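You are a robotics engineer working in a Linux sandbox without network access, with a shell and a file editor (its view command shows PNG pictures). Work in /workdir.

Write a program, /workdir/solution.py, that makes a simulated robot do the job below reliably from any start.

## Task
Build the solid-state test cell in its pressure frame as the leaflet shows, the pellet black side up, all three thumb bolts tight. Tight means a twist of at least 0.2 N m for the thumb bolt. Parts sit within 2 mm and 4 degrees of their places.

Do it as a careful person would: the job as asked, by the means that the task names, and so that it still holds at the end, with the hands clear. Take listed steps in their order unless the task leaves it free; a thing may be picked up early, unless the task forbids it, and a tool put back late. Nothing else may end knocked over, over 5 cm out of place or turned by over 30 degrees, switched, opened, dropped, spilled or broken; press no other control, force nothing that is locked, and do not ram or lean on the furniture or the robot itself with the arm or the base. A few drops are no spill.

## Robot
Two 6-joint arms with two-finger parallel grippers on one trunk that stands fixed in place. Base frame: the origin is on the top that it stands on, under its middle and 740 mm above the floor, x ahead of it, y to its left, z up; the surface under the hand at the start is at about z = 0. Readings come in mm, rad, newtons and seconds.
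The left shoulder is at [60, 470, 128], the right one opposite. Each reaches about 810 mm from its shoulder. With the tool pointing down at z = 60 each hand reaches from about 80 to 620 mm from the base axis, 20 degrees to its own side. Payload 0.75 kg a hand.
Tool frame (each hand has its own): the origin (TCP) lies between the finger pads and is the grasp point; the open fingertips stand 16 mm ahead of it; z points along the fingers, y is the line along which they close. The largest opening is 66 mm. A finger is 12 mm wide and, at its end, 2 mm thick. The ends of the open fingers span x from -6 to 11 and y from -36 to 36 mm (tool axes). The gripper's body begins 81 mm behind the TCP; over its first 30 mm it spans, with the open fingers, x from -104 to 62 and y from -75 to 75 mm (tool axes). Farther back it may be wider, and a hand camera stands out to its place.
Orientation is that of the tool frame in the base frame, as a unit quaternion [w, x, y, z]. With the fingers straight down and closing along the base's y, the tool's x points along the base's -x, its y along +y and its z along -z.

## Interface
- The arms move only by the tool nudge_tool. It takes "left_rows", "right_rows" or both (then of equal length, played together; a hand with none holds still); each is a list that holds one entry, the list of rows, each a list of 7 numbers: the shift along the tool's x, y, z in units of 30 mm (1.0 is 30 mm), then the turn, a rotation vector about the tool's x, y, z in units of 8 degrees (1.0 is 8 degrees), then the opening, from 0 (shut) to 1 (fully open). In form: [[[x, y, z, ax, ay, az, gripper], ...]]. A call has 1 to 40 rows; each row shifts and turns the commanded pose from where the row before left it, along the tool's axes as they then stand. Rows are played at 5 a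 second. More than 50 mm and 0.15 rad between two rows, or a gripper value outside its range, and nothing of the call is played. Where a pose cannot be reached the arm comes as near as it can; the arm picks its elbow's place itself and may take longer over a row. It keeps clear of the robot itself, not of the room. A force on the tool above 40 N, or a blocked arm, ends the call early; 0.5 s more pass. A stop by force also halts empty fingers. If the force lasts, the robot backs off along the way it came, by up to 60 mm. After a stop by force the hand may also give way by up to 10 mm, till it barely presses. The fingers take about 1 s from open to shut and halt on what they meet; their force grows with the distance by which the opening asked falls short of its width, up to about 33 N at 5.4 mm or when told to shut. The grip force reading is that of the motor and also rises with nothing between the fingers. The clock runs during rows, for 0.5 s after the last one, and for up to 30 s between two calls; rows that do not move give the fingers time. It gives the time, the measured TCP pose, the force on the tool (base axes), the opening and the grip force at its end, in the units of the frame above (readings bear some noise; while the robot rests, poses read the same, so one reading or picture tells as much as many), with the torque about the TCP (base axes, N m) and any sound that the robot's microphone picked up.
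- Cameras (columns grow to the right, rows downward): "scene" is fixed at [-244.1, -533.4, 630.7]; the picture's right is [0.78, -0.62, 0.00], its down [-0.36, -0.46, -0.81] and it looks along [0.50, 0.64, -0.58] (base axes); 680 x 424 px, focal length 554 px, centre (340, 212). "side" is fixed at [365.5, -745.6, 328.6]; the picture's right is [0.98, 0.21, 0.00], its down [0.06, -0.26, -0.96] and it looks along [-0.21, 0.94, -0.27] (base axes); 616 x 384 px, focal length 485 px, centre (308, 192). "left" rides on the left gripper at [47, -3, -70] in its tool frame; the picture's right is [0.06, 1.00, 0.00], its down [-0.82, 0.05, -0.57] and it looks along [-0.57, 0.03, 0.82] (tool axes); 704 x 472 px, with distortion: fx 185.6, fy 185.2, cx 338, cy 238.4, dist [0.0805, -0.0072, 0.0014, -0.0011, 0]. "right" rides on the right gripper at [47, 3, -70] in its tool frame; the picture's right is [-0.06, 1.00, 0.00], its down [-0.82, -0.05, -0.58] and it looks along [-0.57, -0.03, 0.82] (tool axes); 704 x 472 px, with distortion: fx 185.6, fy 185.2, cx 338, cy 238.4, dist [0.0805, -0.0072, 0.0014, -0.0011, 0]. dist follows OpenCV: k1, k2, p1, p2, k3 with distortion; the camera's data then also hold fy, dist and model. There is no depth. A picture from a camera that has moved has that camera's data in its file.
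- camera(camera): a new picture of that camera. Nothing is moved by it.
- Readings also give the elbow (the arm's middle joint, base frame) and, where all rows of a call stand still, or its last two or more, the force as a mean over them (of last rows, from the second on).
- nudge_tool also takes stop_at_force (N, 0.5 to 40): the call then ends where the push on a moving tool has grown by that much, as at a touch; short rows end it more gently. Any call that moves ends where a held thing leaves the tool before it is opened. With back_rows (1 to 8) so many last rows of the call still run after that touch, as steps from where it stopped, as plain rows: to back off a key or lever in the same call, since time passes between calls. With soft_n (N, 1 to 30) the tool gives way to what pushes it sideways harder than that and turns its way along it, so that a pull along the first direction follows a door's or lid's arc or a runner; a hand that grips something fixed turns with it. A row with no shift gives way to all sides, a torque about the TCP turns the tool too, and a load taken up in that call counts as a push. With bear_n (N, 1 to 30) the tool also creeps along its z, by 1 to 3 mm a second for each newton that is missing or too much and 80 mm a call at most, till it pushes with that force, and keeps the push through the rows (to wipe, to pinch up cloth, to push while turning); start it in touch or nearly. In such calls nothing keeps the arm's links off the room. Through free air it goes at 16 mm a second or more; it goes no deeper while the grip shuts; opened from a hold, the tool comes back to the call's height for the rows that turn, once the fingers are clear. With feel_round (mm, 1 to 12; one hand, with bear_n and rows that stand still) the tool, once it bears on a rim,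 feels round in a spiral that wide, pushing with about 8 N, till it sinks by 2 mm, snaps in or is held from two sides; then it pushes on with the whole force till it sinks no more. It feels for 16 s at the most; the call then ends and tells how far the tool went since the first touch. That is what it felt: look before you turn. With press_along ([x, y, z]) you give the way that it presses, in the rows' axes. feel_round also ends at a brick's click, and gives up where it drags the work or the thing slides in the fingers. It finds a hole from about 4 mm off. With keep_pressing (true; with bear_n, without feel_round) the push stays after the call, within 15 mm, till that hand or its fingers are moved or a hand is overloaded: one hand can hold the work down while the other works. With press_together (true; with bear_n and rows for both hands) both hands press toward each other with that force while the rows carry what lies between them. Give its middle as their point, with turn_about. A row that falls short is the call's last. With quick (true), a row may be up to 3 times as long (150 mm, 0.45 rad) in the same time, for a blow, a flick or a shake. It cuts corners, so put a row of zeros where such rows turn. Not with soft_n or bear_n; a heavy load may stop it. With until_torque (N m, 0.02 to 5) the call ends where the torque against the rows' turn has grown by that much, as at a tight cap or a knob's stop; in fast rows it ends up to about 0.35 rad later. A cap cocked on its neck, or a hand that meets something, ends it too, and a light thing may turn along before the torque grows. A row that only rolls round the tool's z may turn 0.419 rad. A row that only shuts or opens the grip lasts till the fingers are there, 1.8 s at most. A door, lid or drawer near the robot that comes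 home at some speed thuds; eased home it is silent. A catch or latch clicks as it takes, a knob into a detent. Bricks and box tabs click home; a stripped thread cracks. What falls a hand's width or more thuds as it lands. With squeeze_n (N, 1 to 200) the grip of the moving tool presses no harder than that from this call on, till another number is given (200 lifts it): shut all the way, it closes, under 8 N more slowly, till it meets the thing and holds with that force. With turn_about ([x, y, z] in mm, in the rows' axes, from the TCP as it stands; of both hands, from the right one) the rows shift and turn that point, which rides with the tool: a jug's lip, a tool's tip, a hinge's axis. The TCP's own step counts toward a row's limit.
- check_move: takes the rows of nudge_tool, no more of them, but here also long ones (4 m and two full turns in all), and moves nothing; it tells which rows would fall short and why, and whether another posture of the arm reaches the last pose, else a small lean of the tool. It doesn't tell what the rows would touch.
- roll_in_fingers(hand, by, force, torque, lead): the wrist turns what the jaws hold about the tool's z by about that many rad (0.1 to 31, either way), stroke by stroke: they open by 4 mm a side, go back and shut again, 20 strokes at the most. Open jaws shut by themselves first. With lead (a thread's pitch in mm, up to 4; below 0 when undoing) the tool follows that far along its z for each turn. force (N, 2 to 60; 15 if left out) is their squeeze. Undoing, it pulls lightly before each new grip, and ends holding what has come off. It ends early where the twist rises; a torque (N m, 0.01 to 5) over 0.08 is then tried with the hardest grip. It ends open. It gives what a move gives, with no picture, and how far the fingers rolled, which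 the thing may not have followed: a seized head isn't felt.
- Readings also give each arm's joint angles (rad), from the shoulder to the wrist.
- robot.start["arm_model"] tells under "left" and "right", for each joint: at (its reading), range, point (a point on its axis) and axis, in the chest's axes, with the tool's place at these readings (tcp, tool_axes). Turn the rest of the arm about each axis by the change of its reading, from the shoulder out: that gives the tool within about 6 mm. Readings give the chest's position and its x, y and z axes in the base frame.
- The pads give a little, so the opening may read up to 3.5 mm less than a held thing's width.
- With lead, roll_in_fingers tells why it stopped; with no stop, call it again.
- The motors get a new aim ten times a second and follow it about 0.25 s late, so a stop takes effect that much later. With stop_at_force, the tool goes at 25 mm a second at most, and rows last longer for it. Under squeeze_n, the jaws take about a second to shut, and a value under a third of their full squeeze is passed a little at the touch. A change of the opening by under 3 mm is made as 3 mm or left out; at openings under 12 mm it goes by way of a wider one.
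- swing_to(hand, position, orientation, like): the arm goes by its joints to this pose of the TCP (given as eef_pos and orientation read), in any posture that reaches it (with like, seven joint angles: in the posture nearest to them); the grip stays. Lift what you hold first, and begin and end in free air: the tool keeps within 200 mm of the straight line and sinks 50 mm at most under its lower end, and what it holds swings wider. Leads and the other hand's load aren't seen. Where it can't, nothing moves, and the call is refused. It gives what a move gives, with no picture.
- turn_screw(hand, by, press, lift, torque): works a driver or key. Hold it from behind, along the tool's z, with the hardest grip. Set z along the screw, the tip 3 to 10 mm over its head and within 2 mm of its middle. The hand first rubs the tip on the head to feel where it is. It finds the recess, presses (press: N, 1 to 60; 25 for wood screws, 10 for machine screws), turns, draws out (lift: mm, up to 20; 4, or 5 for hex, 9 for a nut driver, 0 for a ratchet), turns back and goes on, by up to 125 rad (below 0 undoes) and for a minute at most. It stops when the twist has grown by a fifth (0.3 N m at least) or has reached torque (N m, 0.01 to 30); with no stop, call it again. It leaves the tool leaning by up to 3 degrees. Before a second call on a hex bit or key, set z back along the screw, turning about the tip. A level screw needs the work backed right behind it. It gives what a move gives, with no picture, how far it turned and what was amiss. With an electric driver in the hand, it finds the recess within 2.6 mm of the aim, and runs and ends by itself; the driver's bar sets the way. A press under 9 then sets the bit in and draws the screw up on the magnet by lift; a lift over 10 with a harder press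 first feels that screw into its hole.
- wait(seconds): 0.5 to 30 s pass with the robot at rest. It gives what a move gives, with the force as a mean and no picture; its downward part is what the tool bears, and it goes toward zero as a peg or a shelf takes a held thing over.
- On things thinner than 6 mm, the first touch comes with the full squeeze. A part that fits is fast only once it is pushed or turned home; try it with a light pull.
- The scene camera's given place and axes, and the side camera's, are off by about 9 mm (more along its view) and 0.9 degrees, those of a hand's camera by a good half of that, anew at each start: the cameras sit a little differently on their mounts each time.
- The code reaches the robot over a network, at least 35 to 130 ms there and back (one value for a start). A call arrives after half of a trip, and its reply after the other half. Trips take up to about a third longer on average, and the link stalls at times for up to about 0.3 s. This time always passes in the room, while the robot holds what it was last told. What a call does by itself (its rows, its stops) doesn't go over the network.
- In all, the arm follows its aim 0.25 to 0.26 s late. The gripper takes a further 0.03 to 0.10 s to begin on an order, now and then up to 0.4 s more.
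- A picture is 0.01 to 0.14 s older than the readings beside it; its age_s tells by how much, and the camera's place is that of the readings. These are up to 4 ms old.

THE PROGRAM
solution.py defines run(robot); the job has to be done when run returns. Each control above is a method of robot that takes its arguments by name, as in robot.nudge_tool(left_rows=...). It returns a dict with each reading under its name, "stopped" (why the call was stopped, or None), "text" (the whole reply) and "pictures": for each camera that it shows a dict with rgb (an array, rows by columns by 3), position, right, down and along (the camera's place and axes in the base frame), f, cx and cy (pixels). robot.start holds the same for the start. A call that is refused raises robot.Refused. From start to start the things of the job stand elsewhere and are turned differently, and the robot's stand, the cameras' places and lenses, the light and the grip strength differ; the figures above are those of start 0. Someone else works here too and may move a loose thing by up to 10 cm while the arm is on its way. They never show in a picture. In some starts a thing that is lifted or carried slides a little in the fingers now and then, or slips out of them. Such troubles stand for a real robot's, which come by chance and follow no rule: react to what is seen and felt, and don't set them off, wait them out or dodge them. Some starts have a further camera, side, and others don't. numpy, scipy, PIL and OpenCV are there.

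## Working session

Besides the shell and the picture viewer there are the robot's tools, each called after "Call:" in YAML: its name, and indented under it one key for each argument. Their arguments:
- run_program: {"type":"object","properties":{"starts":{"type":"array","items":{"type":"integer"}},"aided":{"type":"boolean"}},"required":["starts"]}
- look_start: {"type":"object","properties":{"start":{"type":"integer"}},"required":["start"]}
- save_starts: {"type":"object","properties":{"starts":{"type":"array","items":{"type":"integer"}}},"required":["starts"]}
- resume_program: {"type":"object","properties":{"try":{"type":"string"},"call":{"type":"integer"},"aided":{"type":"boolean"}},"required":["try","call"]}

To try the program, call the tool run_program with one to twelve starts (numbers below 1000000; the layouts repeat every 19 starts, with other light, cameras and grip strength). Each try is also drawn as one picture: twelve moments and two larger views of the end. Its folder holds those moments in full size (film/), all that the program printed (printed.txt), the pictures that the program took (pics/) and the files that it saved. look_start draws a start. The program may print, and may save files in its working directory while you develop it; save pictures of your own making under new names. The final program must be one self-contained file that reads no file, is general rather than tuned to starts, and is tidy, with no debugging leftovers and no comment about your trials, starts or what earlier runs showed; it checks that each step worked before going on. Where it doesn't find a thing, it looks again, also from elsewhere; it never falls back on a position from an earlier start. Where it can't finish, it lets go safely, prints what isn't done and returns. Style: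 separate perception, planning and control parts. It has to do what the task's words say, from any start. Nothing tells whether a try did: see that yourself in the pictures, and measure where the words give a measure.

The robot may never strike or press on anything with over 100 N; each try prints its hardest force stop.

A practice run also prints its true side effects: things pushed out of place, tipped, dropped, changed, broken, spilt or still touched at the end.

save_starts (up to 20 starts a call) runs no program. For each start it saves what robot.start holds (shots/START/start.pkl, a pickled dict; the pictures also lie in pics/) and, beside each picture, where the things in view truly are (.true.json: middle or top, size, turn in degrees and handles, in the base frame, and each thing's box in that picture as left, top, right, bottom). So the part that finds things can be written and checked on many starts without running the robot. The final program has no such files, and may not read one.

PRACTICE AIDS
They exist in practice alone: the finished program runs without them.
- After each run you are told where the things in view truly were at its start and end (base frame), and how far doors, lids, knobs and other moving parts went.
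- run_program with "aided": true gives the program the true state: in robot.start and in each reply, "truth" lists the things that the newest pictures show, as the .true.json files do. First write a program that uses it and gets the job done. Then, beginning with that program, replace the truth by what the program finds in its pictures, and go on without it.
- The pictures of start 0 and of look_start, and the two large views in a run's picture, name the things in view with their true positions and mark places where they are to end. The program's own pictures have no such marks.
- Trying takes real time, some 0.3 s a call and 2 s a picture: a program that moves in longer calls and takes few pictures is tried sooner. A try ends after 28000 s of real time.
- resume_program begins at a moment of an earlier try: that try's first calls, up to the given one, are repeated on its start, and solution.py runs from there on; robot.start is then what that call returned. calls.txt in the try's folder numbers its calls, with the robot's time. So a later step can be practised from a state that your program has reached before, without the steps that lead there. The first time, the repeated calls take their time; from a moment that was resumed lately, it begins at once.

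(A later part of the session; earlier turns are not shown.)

```bash
cd /workdir; cat src/80_control* src/85_scout*
```

```text
# =====================================================================
# Control: moving the soft arms
# =====================================================================

class Link:
    """The robot and its latest readings."""

    def __init__(self, robot):
        self.robot, self.readings = robot, robot.start

    def call(self, name, **arguments):
        try:
            reply = getattr(self.robot, name)(**arguments)
        except self.robot.Refused as refusal:
            raise Trouble("%s was refused: %s" % (name, refusal))
        if "left_eef_pos" in reply:
            self.readings = reply
        return reply


class Arm:
    """Each joint rests anywhere within a friction band about its aim, so the aim is set off to make up for it."""

    SAG = np.array([0.0, -1.88, -1.8, -9.0, -7.0, 0.0]) * TICK          # per N m of the arm's weight
    BAND = np.array([2.8, 2.2, 4.4, 0.6, 0.2, 2.2]) * TICK
    LEARNING = np.array([0.4, 0.4, 0.4, 0.2, 0.2, 0.3])
    STUCK = np.array([1.5, 0.9, 1.3, 0.0, 0.0, 3.0]) * TICK               # a joint this near is left alone

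    def __init__(self, link, side, world):
        self.link, self.side, start = link, side, link.readings
        self.kinematics = Kinematics(start["arm_model"][side], np.array(start["chest position"]))
        mount = self.kinematics.forward(self.angles).inverse() @ camera_pose(start["pictures"][side])
        self.calibration = Calibration(self.kinematics, mount)
        self.planner = Planner(self.calibration, world)
        world.add_arm(self.kinematics.shoulder)
        self.aimed, self.bias = self.angles, np.zeros(6)
        self.grip, self.hold, self.slipped = OPEN, None, False

    def reading(self, name):
        return self.link.readings[self.side + "_" + name]

    @property
    def angles(self):
        """The joint readings, refined by the finer reading of the TCP."""
        a = np.array(self.reading("joint angles"))[JOINTS] * self.kinematics.signs
        tcp = self.kinematics.forward(a).p
        slopes = self.kinematics.jacobian(a, tcp)[:3]
        return a + slopes.T @ np.linalg.solve(slopes @ slopes.T + 400.0 ** 2 * np.eye(3), self.reading("eef_pos") - tcp)

    @property
    def tool(self):
        return self.calibration.tool(self.angles)

    @property
    def opening(self):
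        return self.reading("opening")

    def look(self):
        data = self.link.call("camera", camera=self.side)["pictures"][self.side]
        picture = Picture(data, self.angles, self.tool, self.calibration.mount, self.opening)
        picture.mask_fingers()
        return picture

    def aim(self, goal, way):
        """The aim that brings the joints to goal when they come the given way (-1 to 1 each)."""
        weight = self.kinematics.weight_torque(goal)
        band = self.BAND + [0.0, 0.8 * TICK * abs(weight[1]), 0.0, 0.0, 0.0, 0.0]
        aim = goal + self.SAG * weight + band * way + self.bias
        aim[0] = np.clip(aim[0], self.kinematics.low[0], self.kinematics.high[0])
        return aim

    def joints_for(self, tool):
        goal = self.calibration.angles_for(tool)
        if goal[2] < self.kinematics.low[2] - 0.04:
            raise Trouble("a pose is out of the %s arm's reach" % self.side)
        return goal

    def swing(self, aim):
        pose = self.kinematics.forward(aim)
        try:
            reply = self.link.call("swing_to", hand=self.side, position=pose.p.tolist(),
                                   orientation=np.roll(Rotation.from_matrix(pose.R).as_quat(), 1).tolist(),
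                                   like=np.insert(aim * self.kinematics.signs, 2, 0.0).tolist())
        except Trouble:
            return self.play(np.linspace(self.aimed, aim, int(np.abs(aim - self.aimed).max() / 0.05) + 2)[1:])
        self.aimed = aim
        self.check(reply)

    def play(self, aims, **options):
        for first in range(0, len(aims), 40):
            rows, pose = [], self.kinematics.forward(self.aimed)
            for aim in aims[first:first + 40]:
                step = pose.inverse() @ self.kinematics.forward(aim)
                rows.append(np.r_[step.p / 30, rotation_vector(step.R) / (8 * DEG), self.grip / OPEN].tolist())
                pose, self.aimed = pose @ step, aim
            self.check(self.link.call("nudge_tool", **{self.side + "_rows": [rows]}, **options))

    def check(self, reply):
        if reply["stopped"] or "out of reach" in reply["text"]:
            self.aimed = self.aim(self.angles, 0.0)
            self.slipped |= "left the tool" in (reply["stopped"] or "")
            raise Trouble("the %s arm was stopped: %s" % (self.side, reply["stopped"] or "out of reach"))

    def paced(self, path, speed):
        """Joint angles for each row along a path of joint angles, starting and ending gently."""
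        poses = [self.kinematics.forward(a) for a in path]
        changes = np.array([a.change_to(b) for a, b in zip(poses, poses[1:])])
        lengths = np.max([np.linalg.norm(changes[:, :3], axis=1), 250 * np.linalg.norm(changes[:, 3:], axis=1),
                          250 * np.abs(np.diff(path, axis=0)).max(axis=1)], axis=0)
        marks = np.r_[0.0, np.cumsum(lengths + 1e-6)]
        steps = np.ones(1) * speed / 5 * 0.35
        while steps.sum() < marks[-1]:
            count = np.arange(len(steps) + 1)
            steps = speed / 5 * np.minimum(0.35 * (1 + np.minimum(count, count[::-1])), 1.0)
        places = np.cumsum(steps) / steps.sum() * marks[-1]
        return np.array([np.interp(places, marks, joint) for joint in np.transpose(path)]).T

    def follow(self, legs, speed):
        """Along legs of tool poses, at speed mm a second."""
        goals = [self.angles]
        for leg in legs:
            goals += list(self.paced([goals[-1]] + [self.joints_for(tool) for tool in leg], speed))
        aims = [self.aim(goal, np.clip((goal - before) / TICK, -1, 1)) for before, goal in zip(goals, goals[1:])]
        self.play(aims)
        self.swing(aims[-1])

    def travel(self, goal):
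        legs = self.planner.route(self.tool, goal, self.opening, self.hold)
        if legs is None:
            raise Trouble("no clear way for the %s arm" % self.side)
        if legs:
            self.follow(legs, 150.0 if self.hold is None else 120.0)

    def glide(self, goal, speed=50.0):
        self.follow([straight(self.tool, goal)], speed)

    def rise(self, height):
        """Straight up, as far as the arm reaches."""
        way = list(takewhile(lambda tool: self.planner.reaches(tool, -0.05), straight(self.tool, self.tool.shifted(UP * height), 3.0)))
        if way and height > 0.5:
            self.follow([way], 50.0)

    def relax(self):
        """Stops pressing on whatever the hand touches."""
        self.swing(self.aim(self.angles, 0.0))

    def step(self, tool, point=PINCH, press=0.0, learn=True):
        """One short move that brings a point of the tool to where that pose has it, pressing down with press N.

        The wrist, which has little friction, makes up for the joints that are left alone."""
        goal, now = self.joints_for(tool), self.angles
        slopes = self.kinematics.jacobian(goal, tool.apply(point))[:3]
        way = np.sign(goal - now) * (np.abs(goal - now) > self.STUCK)
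        left = (goal - now) * (way == 0)
        goal -= left
        wrist = slopes[:, 3:5]
        goal[3:5] += np.linalg.solve(wrist.T @ wrist + 40.0 ** 2 * np.eye(2), wrist.T @ (slopes @ left))
        torque = -1e-3 * press * slopes[2]
        if press:
            way[1:3] = np.sign(torque[1:3])
        self.swing(self.aim(goal, way) - self.SAG * torque)
        if learn:
            change = self.LEARNING * np.abs(way) * np.clip(goal - self.angles, -4 * TICK, 4 * TICK)
            self.bias = np.clip(self.bias + change, -6 * TICK, 6 * TICK)

    def miss(self, tool, point):
        return self.tool.apply(point) - tool.apply(point)

    def settle(self, tool, tolerance, point=PINCH, tries=7, height_tolerance=1.3):
        """Corrects until the given point of the tool is where that pose has it."""
        for _ in range(tries):
            miss = self.miss(tool, point)
            if np.hypot(miss[0], miss[1]) < tolerance and abs(miss[2]) < height_tolerance:
                return
            if np.linalg.norm(miss) > 12.0 or self.reading("force")[2] > 12.0:
                raise Trouble("the %s hand is held back by something" % self.side)
            self.step(tool, point)

    def lower(self, tool, point, stride=1.3):
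        """Down to a pose in short steps, or until something bears the hand. Returns the height that is left."""
        pressing, free = 0.0, [0.5]
        while True:
            height, force = self.miss(tool, point)[2], self.reading("force")[2]
            if height < 0.4 or pressing > 10.0 or (pressing >= 3.0 and force - np.median(free) > 3.5):
                return height
            drop = min(stride, height) if not pressing else 0.3
            self.step(tool.shifted(UP * (height - drop)), point, pressing, learn=False)
            sunk = height - self.miss(tool, point)[2]
            if sunk < 0.45:
                pressing += 1.5
            else:
                pressing = max(0.0, pressing - 1.5 * sunk)
                free.append(self.reading("force")[2])

    def feel_floor(self, tool, point=PINCH):
        """Down till the hand is borne, as expected at this pose. Returns how much higher it was."""
        self.glide(tool.shifted(UP * 5.0))
        return self.lower(tool.shifted(-UP * 6.0), point) - 6.0

    def set_fingers(self, opening):
        self.grip = float(np.clip(opening, 0.0, OPEN))
        self.play([self.aimed] * 2, squeeze_n=200.0)

    def shut_fingers(self, squeeze, opening=0.0):
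        """With so many N, or else just to an opening."""
        self.grip, self.slipped = opening, False
        self.play([self.aimed] * 6, squeeze_n=200.0 if opening else squeeze)

    @property
    def gripped(self):
        """The fingers stand as wide as the held part."""
        return self.hold is not None and not self.slipped and -4.0 < self.opening - self.hold.kind.width < 1.5

    def turn(self, way, torque):
        """Along tool poses about an upright axis. True if a twist of this many N m ended it."""
        goals = [self.joints_for(tool) for tool in way]
        aims = [self.aim(goal, np.clip((goal - before) / TICK, -1, 1)) for before, goal in zip([self.angles] + goals, goals)]
        try:
            self.play(aims, until_torque=torque)
        except Trouble:
            if "torque" not in (self.link.readings["stopped"] or ""):
                raise
            return True
        if abs(wrap(self.tool.yaw - way[-1].yaw)) < 0.15:
            return False
        self.relax()
        return True


# =====================================================================
# Control: looking for things
# =====================================================================

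SURE = 0.5          # a search has found its thing from this support on


def make_room(arms, working=None):
    """Parks every arm but the working one."""
    for arm in arms:
        if arm is not working and np.linalg.norm(arm.tool.p - arm.planner.parking.p) > 60:
            arm.travel(arm.planner.parking)


class Scout:
    """Moves the hand cameras about, and keeps the world and the arms' calibrations up to date."""

    def __init__(self, arms, world):
        self.arms, self.world, self.taken = arms, world, []

    def visit(self, arm, tools):
        make_room(self.arms, arm)
        if arm.hold is None and arm.grip < OPEN:
            arm.set_fingers(OPEN)
        pictures = []
        for tool in tools:
            if arm.planner.route(arm.tool, tool, arm.opening, arm.hold) is not None:
                arm.travel(tool)
                pictures.append(arm.look())
        return pictures

    def survey(self):
        """Finds everything on the table, and the arms' errors."""
        for arm in self.arms:
            self.see_fingers(arm)
        for round_ in range(3):
            for arm in self.arms:
                self.taken += [(arm.calibration, picture) for picture in self.visit(arm, arm.planner.overview(round_))]
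            self.take_stock()
            if len(self.world.things) == len(LEAFLET_STEPS) and LEAFLET in self.world.fixtures:
                break
        if self.world.base is None or RACK not in self.world.fixtures:
            raise Trouble("the frame's base or the rack can't be found")
        for arm in reversed(self.arms):
            self.taken += [(arm.calibration, picture) for picture in self.visit(arm, arm.planner.base_views())]
        self.calibrate(8.0, 3.0)
        for thing in self.world.things:
            fit = recognise(self.pictures, thing.kind.shape, thing.pose, self.world.solids([thing]))
            thing.pose = fit.pose if fit.support > SURE else thing.pose
        self.world.clutter, self.taken = clutter(self.pictures, self.world.cloud()), []

    @property
    def pictures(self):
        return [picture for _, picture in self.taken]

    def see_fingers(self, arm):
        for opening in (40.0, OPEN):
            arm.set_fingers(opening)
            picture = arm.look()
            fit = find_fingertips(picture)
            if fit.support > 0.6:
                arm.calibration.note_fingers(picture, fit)
        calibrate([arm.calibration], Pose(CENTRE))

    def calibrate(self, *searches):
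        """Sights the base anew in all pictures, ever more narrowly, and fits the arms' errors to that."""
        for reach in searches:
            for arm in self.arms:
                arm.calibration.base_sightings = []
            blockers = self.world.blockers(self.world.base.p, [BASE])
            for calibration, picture in self.taken:
                fit = fit_pose(picture, BASE, self.world.base, [0.6 * reach] * 3 + [0.015 + 0.0015 * reach] * 3, reach, blockers)
                if fit.support > 0.7 and fit.support * fit.points > 60:
                    calibration.note_base(picture, fit)
            self.solve()

    def solve(self):
        self.world.move_base(calibrate([arm.calibration for arm in self.arms], self.world.base))
        for calibration, picture in self.taken:
            picture.tool, picture.mount = calibration.tool(picture.angles), calibration.mount
            picture.mask_fingers()

    def take_stock(self):
        world, pictures = self.world, self.pictures
        if world.base is None:
            for picture, fit in spot_base(pictures):
                self.taken[pictures.index(picture)][0].note_base(picture, fit)
                world.move_base(fit.pose)
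            if world.base is None:
                return
            self.solve()
        self.calibrate(35.0, 15.0, 5.0)
        world.move_base(orient(pictures, world.base, 90 * DEG, [(SOCKET, place) for place in BOLT_PLACES]))
        for holder, contents in CONTENTS.items():
            fit = Fit(None) if holder in world.fixtures else search(pictures, holder, TABLE, world.solids())
            if fit.support > SURE:
                pose = orient(pictures, fit.pose, 180 * DEG, [(kind.shape, place) for kind, place in contents])
                world.fixtures[holder] = pose
                world.things += [Thing(kind, pose @ Pose(place), holder) for kind, place in contents]
        fit = search_leaflet(pictures, world.solids([LEAFLET]))
        if fit.support > SURE:
            world.fixtures[LEAFLET] = fit.pose
        for kind in LOOSE:
            if not any(thing.kind is kind for thing in world.things):
                fit = search(pictures, kind.shape, TABLE, world.solids())
                if fit.support > SURE:
                    world.things.append(Thing(kind, fit.pose))

    def look_round(self, point, distance, count):
        """Pictures of the place round a point, by the arm that has the better views."""
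        arms = [arm for arm in self.arms if arm.hold is not None] or self.arms
        views = [(arm, arm.planner.viewpoints(point, distance, count, OPEN, arm.hold)) for arm in arms]
        arm, tools = max(views, key=lambda view: len(view[1]) - apart(view[0].tool.p, point) / 1000)
        return self.visit(arm, tools)

    def search_rounds(self, point):
        """Ever more pictures and wider regions round a point."""
        pictures = self.look_round(at_height(point, 20.0), 230.0, 3)
        yield pictures, around(point, 150.0)
        for round_ in range(2):
            for arm in self.arms:
                pictures = pictures + self.visit(arm, arm.planner.overview(round_))
            yield pictures, TABLE

    def find_base(self):
        world = self.world
        for pictures, region in self.search_rounds(world.base.p):
            fit = search(pictures, BASE, region, world.solids([BASE] + [thing for thing in world.things if thing.fitted]))
            if fit.support > SURE:
                world.move_base(Pose(fit.pose.p, rot_z(world.base.yaw + wrap(fit.pose.yaw - world.base.yaw, 90 * DEG))))
                return
        raise Trouble("the base can't be found again")

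    def find(self, thing, near):
        """Looks for a part that was moved or has fallen, first near a point."""
        for pictures, region in self.search_rounds(near):
            if thing.holder is not None:
                self.follow_holder(pictures, thing.holder, region)
            if self.locate(pictures, thing, region):
                return
        raise Trouble("the %s can't be found" % thing.kind.name)

    def follow_holder(self, pictures, holder, region):
        world, before = self.world, self.world.fixtures[holder]
        fit = search(pictures, holder, region, world.solids([holder] + [t for t in world.things if t.holder is holder]))
        if fit.support > SURE and apart(fit.pose.p, before.p) > 5.0:
            world.move_holder(holder, Pose(fit.pose.p, rot_z(before.yaw + wrap(fit.pose.yaw - before.yaw, 180 * DEG))))

    def locate(self, pictures, thing, region):
        """Where the part was before, else standing elsewhere, else fallen over; each has to show clearly better."""
        shape, solids = thing.kind.shape, self.world.solids([thing])
        floors = {0.0} | {float(round(pose.p[2] + other.height)) for other, pose in solids
                          if isinstance(other, Slab) or apart(pose.p, self.world.base.p) < 5}
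        best = before = recognise(pictures, shape, thing.pose, solids)
        for method in (search,) if thing.kind.thin else (search, search_fallen):
            if best.support < 0.85:
                fit = best_of(method(pictures, shape, region, solids, floor) for floor in floors)
                best = fit if fit.support > best.support + 0.1 * (best.support > SURE) else best
        if best.support > SURE:
            thing.pose, thing.holder = best.pose, thing.holder if best is before else None
        return best.support > SURE
```

```bash
cd /workdir; cat src/70_planning* src/45_parts*
```

```text
# =====================================================================
# Planning: clearances, grips and routes
# =====================================================================

PINCH = np.array([2.8, 0.0, 12.0])          # the point of the tool that lies on a held part's axis
OPEN = 66.0


class Hull:
    def __init__(self, corners):
        self.corners = np.array(corners, float)
        self.planes = np.unique(ConvexHull(self.corners).equations.round(3), axis=0)

    def distance(self, points):
        return float((points @ self.planes[:, :3].T + self.planes[:, 3]).max(axis=1).min(initial=200.0))


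def box(xs, ys, zs):
    return Hull([(x, y, z) for x in xs for y in ys for z in zs])


FINGER = Hull(np.vstack([FINGER_HULL, [[-27.0, 10.0, -48.0], [27.0, 10.0, -48.0]]]))
HAND = [box((-28, 28), (-75, 75), (-100, -72)), box((-32, 32), (-45, 45), (-230, -100)),
        box((-104, 0), (-25, 25), (-150, -81)),
        Hull([(x, y, z) for x, z in ((28, -76), (55, -64), (64, -78), (62, -86), (28, -100)) for y in (-16, 16)])]
HAND_CORNERS = np.vstack([hull.corners for hull in HAND])


def finger_clearance(tool, opening, cloud):
    local = tool.local(cloud)
    local[:, 1] = np.abs(local[:, 1]) - opening / 2
    return FINGER.distance(local[(np.abs(local) < 110).all(axis=1)])


def arm_clearance(kinematics, tool, cloud):
    """Of the gripper's body and the forearm, from the cloud and from the table."""
    elbow, wrist, _, _ = kinematics.chain(kinematics.inverse(tool))
    share = np.clip((cloud - wrist) @ (elbow - wrist) / kinematics.fore ** 2, 0, 1)
    forearm = np.linalg.norm(cloud - wrist - share[:, None] * (elbow - wrist), axis=1).min() - 45.0
    local = tool.local(cloud)
    local = local[(np.abs(local - [-35, 0, -150]) < [130, 135, 140]).all(axis=1)]
    return min([forearm, tool.apply(HAND_CORNERS)[:, 2].min()] + [hull.distance(local) for hull in HAND])


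class Hold:
    """A part in the fingers, with its pose in the tool's frame, and its anchor: that pose when it last clearly moved."""

    def __init__(self, thing, kind, pose, support, taken_at):
        self.thing, self.kind, self.pose, self.anchor = thing, kind, pose, pose
        self.support, self.taken_at, self.returns = support, taken_at, 0

    def update(self, pose):
        change, self.pose = self.anchor.change_to(pose), pose
        if np.linalg.norm(change[:3]) > 1.2 or np.linalg.norm(change[3:]) > 1.5 * DEG:
            self.anchor = pose

    def clearance(self, tool, cloud):
        part, shape = tool @ self.pose, self.kind.shape
        local = part.local(cloud)
        beside = np.hypot(local[:, 0], local[:, 1]) - shape.radius
        return min(lowest(shape, part), np.maximum(beside, np.maximum(-local[:, 2], local[:, 2] - shape.height)).min())


def lowest(shape, pose):
    return (shape.surface @ pose.R[2]).min() + pose.p[2]


def yaw_and_lean(tool):
    return tool.yaw, np.arctan2(tool.R[:, 2] @ heading(tool.yaw), -tool.R[2, 2])


def pinching(point, yaw, lean):
    """The tool's pose with its pinch at a point."""
    axes = tool_axes(yaw, lean)
    return Pose(point - axes @ PINCH, axes)


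def shortfall(kind, lean):
    """A hand that leans far may take a standing part with the very tips, this far short of its axis."""
    return np.clip(0.8 * (lean / DEG - 60.0), 0.0, 3.0 + 0.12 * kind.width)


def gripping(kind, place, yaw, lean):
    """The tool's pose when it holds a part at a place; yaw and lean count as if the part stood upright.

    A hand that leans far takes a standing part higher up, to keep its camera off the table."""
    tips, short, corner = kind.tips, 0.0, 0.0 if kind.shape is RING else 4.5
    if not place.fallen:
        tips = np.clip(56.0 * np.sin(lean) - 94.0 * np.cos(lean) + 6.0, tips, max(tips, kind.shape.height - 3.5))
        short = shortfall(kind, lean)
    pinch = UP * (tips + 4.0 * abs(np.cos(lean)) + corner * abs(np.sin(lean))) - short * heading(yaw)
    return Pose(place.p, place.R @ rot_z(-place.yaw)) @ pinching(pinch, yaw, lean)


def spread(kind):
    """The opening with which the fingers go round a part."""
    return min(kind.width + 16.0, OPEN)


def straight(a, b, step=6.0):
    """Poses along the straight way from a to b, without a itself."""
    change = a.change_to(b)
    count = int(max(np.linalg.norm(change[:3]), 200 * np.linalg.norm(change[3:])) / step) + 1
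    return [a.varied(change * (i + 1) / count) for i in range(count)]


class Planner:
    """Plans for one arm. A stance is the wrist's bearing, reach and height, and the tool's twist and lean."""

    def __init__(self, calibration, world):
        self.calibration, self.kinematics, self.world = calibration, calibration.kinematics, world

    def reaches(self, tool, margin=0.0):
        return self.kinematics.allows(self.calibration.angles_for(tool), margin)

    def bearing(self, point):
        return np.arctan2(*(point - self.kinematics.shoulder)[1::-1])

    def stance(self, tool):
        wrist = tool.p - self.kinematics.hand * tool.R[:, 2]
        yaw, lean = yaw_and_lean(tool)
        bearing = self.bearing(wrist)
        return np.array([bearing, apart(wrist, self.kinematics.shoulder), wrist[2], wrap(yaw - bearing), lean])

    def tool_at(self, stance):
        bearing, reach, height, twist, lean = stance
        axes = tool_axes(bearing + twist, lean)
        wrist = at_height(self.kinematics.shoulder + reach * heading(bearing), height)
        return Pose(wrist + self.kinematics.hand * axes[:, 2], axes)

    def clearance(self, tool, opening, cloud, hold=None):
        least = min(finger_clearance(tool, opening, cloud), arm_clearance(self.kinematics, tool, cloud), tool.p[2] - 16)
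        return least if hold is None else min(least, hold.clearance(tool, cloud))

    def raised(self, tool, height):
        """The stance with the TCP at least at this height, drawn in as far as the arm's length demands."""
        stance = self.stance(tool.shifted(UP * max(0.0, height - tool.p[2])))
        rise = stance[2] - self.kinematics.shoulder[2]
        stance[1] = min(stance[1], np.sqrt(max(596.0 ** 2 - rise ** 2, 200.0 ** 2)))
        return stance

    def leg(self, a, b):
        count = int(np.abs((b - a) * [550, 1, 1, 130, 220]).max() / 12) + 1
        return [self.tool_at(a + (b - a) * (i + 1) / count) for i in range(count)]

    def route(self, start, goal, opening, hold=None):
        """Legs (lists of tool poses) from start to goal that keep clear of everything, or None."""
        cloud = self.world.cloud([] if hold is None else [hold.thing])
        ends = [(tool, min(self.clearance(tool, opening, cloud, hold), 18.0) - 1.0) for tool in (start, goal)]

        def clear(tool):
            needed = min([18.0] + [own + 0.15 * max(0.0, apart(tool.p, end.p) - 15) for end, own in ends])
            return self.reaches(tool, -0.02) and self.clearance(tool, opening, cloud, hold) >= needed

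        first, last = self.stance(start), self.stance(goal)
        for ways in chain(self.detours(start, goal), self.side_steps(first, last, clear)):
            stances = [first] + ways + [last]
            legs = [self.leg(a, b) for a, b in zip(stances, stances[1:]) if np.abs(a - b).max() > 1e-3]
            if all(clear(tool) for leg in legs for tool in leg):
                return legs
        return None

    def detours(self, start, goal):
        yield []
        low = max(start.p[2], goal.p[2])
        heights = [low] + [height for height in range(60, 340, 30) if height > low + 10]
        for height in heights:
            yield [self.raised(start, height), self.raised(goal, height)]
        for height in heights[len(heights) // 2:]:
            a, b = self.raised(start, height), self.raised(goal, height)
            for reach in (330.0, 230.0):
                yield [a, np.r_[a[0], reach, height + 200, a[3], 0.0], np.r_[b[0], reach, height + 200, b[3], 0.0], b]

    def side_steps(self, first, last, clear):
        """Ways that leave one stance and enter the other from the side, for where the arm can't rise over things."""
        steps = [np.array([turn, -inward, rise, 0.0, 0.0])
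                 for turn, inward, rise in product((0.0, 0.2, -0.2, 0.45, -0.45), (0.0, 70.0, 160.0), (0.0, 50.0, 110.0, 190.0))]
        outs, ins = ([end + step for step in steps if all(map(clear, self.leg(end, end + step)))] for end in (first, last))

        def length(ways):
            return np.linalg.norm(np.diff([first, *ways, last], axis=0) * [450, 1, 0.5, 0, 0], axis=1).sum()

        for ways in sorted(product(outs, ins), key=length)[:400]:
            if all(map(clear, self.leg(*ways)[::3])):
                yield list(ways)

    def yaws(self, step):
        """All round; they include the one that reaches farthest past the end of the shoulder's turn."""
        return np.sign(self.kinematics.shoulder[1]) * (np.pi / 2 - TURN_INWARD) + np.arange(0, 360, step) * DEG

    def grips(self, kind, place, lean, rise, cloud, yaws=None):
        """Ways (cost, yaw) to hold a part at a place and to come there from rise mm above, the best first."""
        found, floor = [], lowest(kind.shape, place)
        near = cloud[np.linalg.norm(cloud[:, :2] - place.p[:2], axis=1) < 450]
        if yaws is None:
            yaws = place.yaw + np.array([0.0, np.pi]) if abs(place.R[2, 2]) < 0.9 else self.yaws(5 if lean > 42 * DEG else 15)
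        for yaw in yaws:
            tool = gripping(kind, place, yaw, lean)
            above = tool.shifted(UP * rise)
            if tool.apply(HAND_CORNERS)[:, 2].min() < 5.0 or not (self.reaches(tool, 0.012) and self.reaches(above, 0.012)):
                continue
            fingers = finger_clearance(tool, spread(kind), near[np.abs(near[:, 2] - floor) > 0.6])
            rest = min(arm_clearance(self.kinematics, pose, near) for pose in (tool, above))
            if fingers > 2.0 and rest > 5.0:
                cost = (3.0 * abs(yaw_and_lean(tool)[1]) + 0.15 * abs(wrap(tool.yaw - self.bearing(place.p)))
                        + 0.1 * max(0.0, 10 - fingers) + 0.04 * max(0.0, 30 - rest)
                        + self.strain(above) + 1.5 * self.blind(tool, near))
                found.append((cost, yaw))
        return sorted(found)

    def blind(self, tool, cloud):
        """Something stands between the camera and the fingertips."""
        sight, local = self.calibration.mount.p - PINCH, tool.local(cloud) - PINCH
        share = np.clip(local @ sight / (sight @ sight), 0.2, 1.0)
        return np.linalg.norm(local - share[:, None] * sight, axis=1).min() < 8.0

    def strain(self, tool):
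        """Grows near the ends of the arm's reach and turn."""
        a = self.calibration.angles_for(tool)
        to_limit = min(a[0] - self.kinematics.low[0], self.kinematics.high[0] - a[0])
        return 5.0 * max(0.0, 0.75 - a[2]) + 8.0 * max(0.0, 0.04 - to_limit)

    def viewpoints(self, point, distance, count, opening, hold=None):
        """Tool poses, well apart, from which the camera has a point in its free view."""
        cloud, found = self.world.cloud([] if hold is None else [hold.thing]), []
        sight = self.calibration.mount.p + distance * np.array([-0.12, 0.0, 1.0])
        for lean in np.array([0, 20, 35, 50]) * DEG:
            for twist in np.array([0, 75, -75, 35, -35, 110, -110, 150, -150]) * DEG:
                axes = tool_axes(self.bearing(point) + twist, lean)
                tool = Pose(point - axes @ sight, axes)
                if (len(found) < count and all(abs(wrap(twist - other)) > 60 * DEG for other, _ in found)
                        and self.reaches(tool, 0.03) and self.clearance(tool, opening, cloud, hold) > 25):
                    found.append((twist, tool))
        return [tool for _, tool in sorted(found, key=lambda view: view[0])]

    def base_views(self):
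        """Tool poses round the base, in postures that differ enough to tell the joints' errors apart."""
        base, cloud, views = self.world.base.p, self.world.cloud(), []
        for twist, lean, height in ((70, 0, 130), (120, 15, 90), (40, -20, 110), (-20, 30, 70), (-40, 0, 100),
                                    (-70, 0, 60), (-120, 15, 150)):
            yaw, lean = self.bearing(base) + twist * DEG, lean * DEG
            stance = self.stance(pinching(base + UP * height + heading(yaw) * (20 - height * np.tan(lean)), yaw, lean))
            stance[0] = np.clip(stance[0], self.kinematics.low[0] + 0.06, self.kinematics.high[0] - 0.06)
            low = self.tool_at(stance)
            tools = (self.tool_at(self.raised(low, low.p[2] + up) * [1, 0.98, 1, 1, 1]) for up in range(0, 150, 20))
            views += list(islice((t for t in tools if self.reaches(t, 0.03) and self.clearance(t, OPEN, cloud) > 30), 1))
        return views

    def overview(self, round_):
        """Tool poses high over this arm's half of the table; each round has other ones."""
        side, shift = np.sign(self.kinematics.shoulder[1]), np.array([-30.0, 30.0, 10.0, 25.0, 0.0]) * [0, 1, -0.7][round_]
        views = np.array([(280, 130, 235, -10, 35), (300, 170, 220, 0, 0), (190, 160, 220, -10, 0),
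                          (110, 190, 220, -135, 20), (140, 270, 220, -170, 0), (110, 330, 220, -185, 28),
                          (210, 420, 220, 10, 0), (340, 420, 220, 0, 12), (340, 290, 240, 0, 30)]) + shift
        tools = [Pose([x, side * y, z], tool_axes(side * yaw * DEG, lean * DEG)) for x, y, z, yaw, lean in views]
        return [tool for tool in tools if self.reaches(tool, 0.02)]

    @property
    def parking(self):
        return self.tool_at(np.array([0.2 * np.sign(self.kinematics.shoulder[1]), 230.0, 470.0, 0.0, 0.0]))


# =====================================================================
# The parts and what is known about them
# =====================================================================

@dataclass(frozen=True)
class Kind:
    """What is known of a part beforehand. Heights are those of its underside, in mm."""

    name: str
    shape: object
    entry: float        # where it first meets the cell
    release: float      # as deep as the fingers can take it
    seat: float         # where it ends
    tips: float         # the fingertips hold it this far above its underside
    width: float        # and it is this wide there
    squeeze: float      # N
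    mates: tuple = ()   # the shapes of the parts that centre it, if that is not the base
    play: float = 0.8   # it still finds its way in from this far off
    shut: float = 0.0   # a soft part is held by closing the fingers just this far

    @property
    def thin(self):
        return self.shape.height < 10.0


class Kinds:
    cup = Kind("white cup", CUP, 21.0, 17.0, 17.0, 6.0, 40.0, 15.0)
    steel_piston = Kind("steel piston", STEEL_PISTON, 31.0, 27.0, 27.0, 20.0, 13.0, 20.0, (CUP,))
    lower_ring = Kind("lower seal ring", RING, 65.0, 39.0, 39.0, -0.3, 22.0, 3.0, (STEEL_PISTON,), shut=20.9)
    body = Kind("cell body", BODY, 65.0, 43.0, 43.0, 18.0, 30.0, 15.0, (STEEL_PISTON,))
    jacket = Kind("steel jacket", JACKET, 81.0, 49.0, 49.0, 8.0, 40.0, 20.0, (BODY,))
    pellet = Kind("pellet", PELLET, 78.6, 76.2, 65.0, 2.4, 13.0, 6.0, (BODY, JACKET))
    upper_ring = Kind("upper seal ring", RING, 81.0, 79.6, 78.2, 1.4, 22.0, 3.0, (BODY, JACKET), shut=20.9)
    brass_piston = Kind("brass piston", BRASS_PISTON, 82.5, 71.0, 71.0, 14.0, 32.0, 20.0, (BODY, JACKET))
    cap = Kind("black cap", CAP, 95.0, 91.0, 91.0, 4.0, 40.0, 15.0, (BRASS_PISTON,))
    sleeve = Kind("spacer sleeve", SLEEVE, 21.0, 15.5, 15.5, 72.0, 14.0, 20.0)
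    plate = Kind("pressure plate", PLATE, 106.5, 101.0, 101.0, 17.0, 18.0, 30.0)
    bolt = Kind("thumb bolt", BOLT, 115.0, 14.3, 14.3, 110.5, 26.0, 20.0, (PLATE,), 2.5)


CENTRE = np.zeros(3)
LOOSE = [Kinds.plate, Kinds.jacket, Kinds.cap, Kinds.cup, Kinds.body, Kinds.brass_piston, Kinds.steel_piston]
CONTENTS = {RACK: [(Kinds.sleeve, (x, -25.0, 8.0)) for x in (-52.0, 0.0, 52.0)]
                  + [(Kinds.bolt, (x, 23.0, 3.5)) for x in (-52.0, 0.0, 52.0)],
            TRAY: [(Kinds.pellet, (-21.5, 0.0, 22.0)), (Kinds.upper_ring, (22.5, 0.0, 22.0)),
                   (Kinds.lower_ring, (68.5, 0.0, 22.0))]}
LEAFLET_STEPS = ([(kind, CENTRE) for kind in (Kinds.cup, Kinds.steel_piston, Kinds.lower_ring, Kinds.body, Kinds.jacket,
                                              Kinds.pellet, Kinds.upper_ring, Kinds.brass_piston, Kinds.cap)]
                 + [(Kinds.sleeve, place) for place in BOLT_PLACES] + [(Kinds.plate, CENTRE)]
                 + [(Kinds.bolt, place) for place in BOLT_PLACES])


class Trouble(Exception):
    """A step went wrong."""


class Missing(Trouble):
    """A part, or the base, is not where it was expected."""

    def __init__(self, what):
        super().__init__("the %s is not where it was" % ("base" if what is BASE else what.kind.name))
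        self.what = what


class Thing:
    """One part, where it was last seen. Once it is fitted, its pose is kept relative to the base."""

    def __init__(self, kind, pose, holder=None):
        self.kind, self.pose, self.holder = kind, pose, holder
        self.bound_for, self.fitted = None, None
        self.grips_tried = []

    def distrust(self, arm, yaw, lean):
        """Grows with each grip like this one that has not brought the part away."""
        return 0.25 * sum(other is arm and abs(wrap(yaw - its_yaw)) < 0.4 and abs(lean - its_lean) < 0.1
                          for other, its_yaw, its_lean in self.grips_tried)


class World:
    """All that is known to stand on the table."""

    def __init__(self):
        self.base, self.things, self.fixtures, self.clutter = None, [], {}, np.zeros((0, 3))
        self.robot = [(MAST_FOOT, Pose(CENTRE))]
        self.keep_out = [circle(38.0, z, (-0.25 * z, 0.0), 10.0)[0] for z in range(55, 500, 15)] + [circle(51.0, 40.0)[0]]

    def add_arm(self, shoulder):
        self.robot.append((ARM_FOOT, Pose(at_height(shoulder, 0.0))))
        self.keep_out += [circle(98.0, z, shoulder, 10.0)[0] for z in range(40, 121, 16)]

    def move_base(self, pose):
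        self.base = settled(pose, 0.0)
        for thing in self.things:
            if thing.fitted is not None:
                thing.pose = self.base @ thing.fitted

    def move_holder(self, shape, pose):
        for thing in self.things:
            if thing.holder is shape:
                thing.pose = pose @ self.fixtures[shape].inverse() @ thing.pose
        self.fixtures[shape] = pose

    def fitted(self, *shapes):
        return [thing for shape in shapes for thing in self.things if thing.fitted is not None and thing.kind.shape is shape]

    def unfitted(self, kind):
        return [thing for thing in self.things if thing.kind is kind and thing.fitted is None]

    def solids(self, without=()):
        """Shape and pose of everything."""
        known = list(self.fixtures.items()) + ([] if self.base is None else [(BASE, self.base)])
        return (self.robot + [(shape, pose) for shape, pose in known if shape not in without]
                + [(thing.kind.shape, thing.pose) for thing in self.things if thing not in without])

    def blockers(self, point, without=()):
        return [(shape, pose) for shape, pose in self.solids(without) if apart(pose.p, point) < shape.radius + 130]

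    def cloud(self, without=()):
        return np.vstack(self.keep_out + [pose.apply(shape.surface) for shape, pose in self.solids(without)])
```

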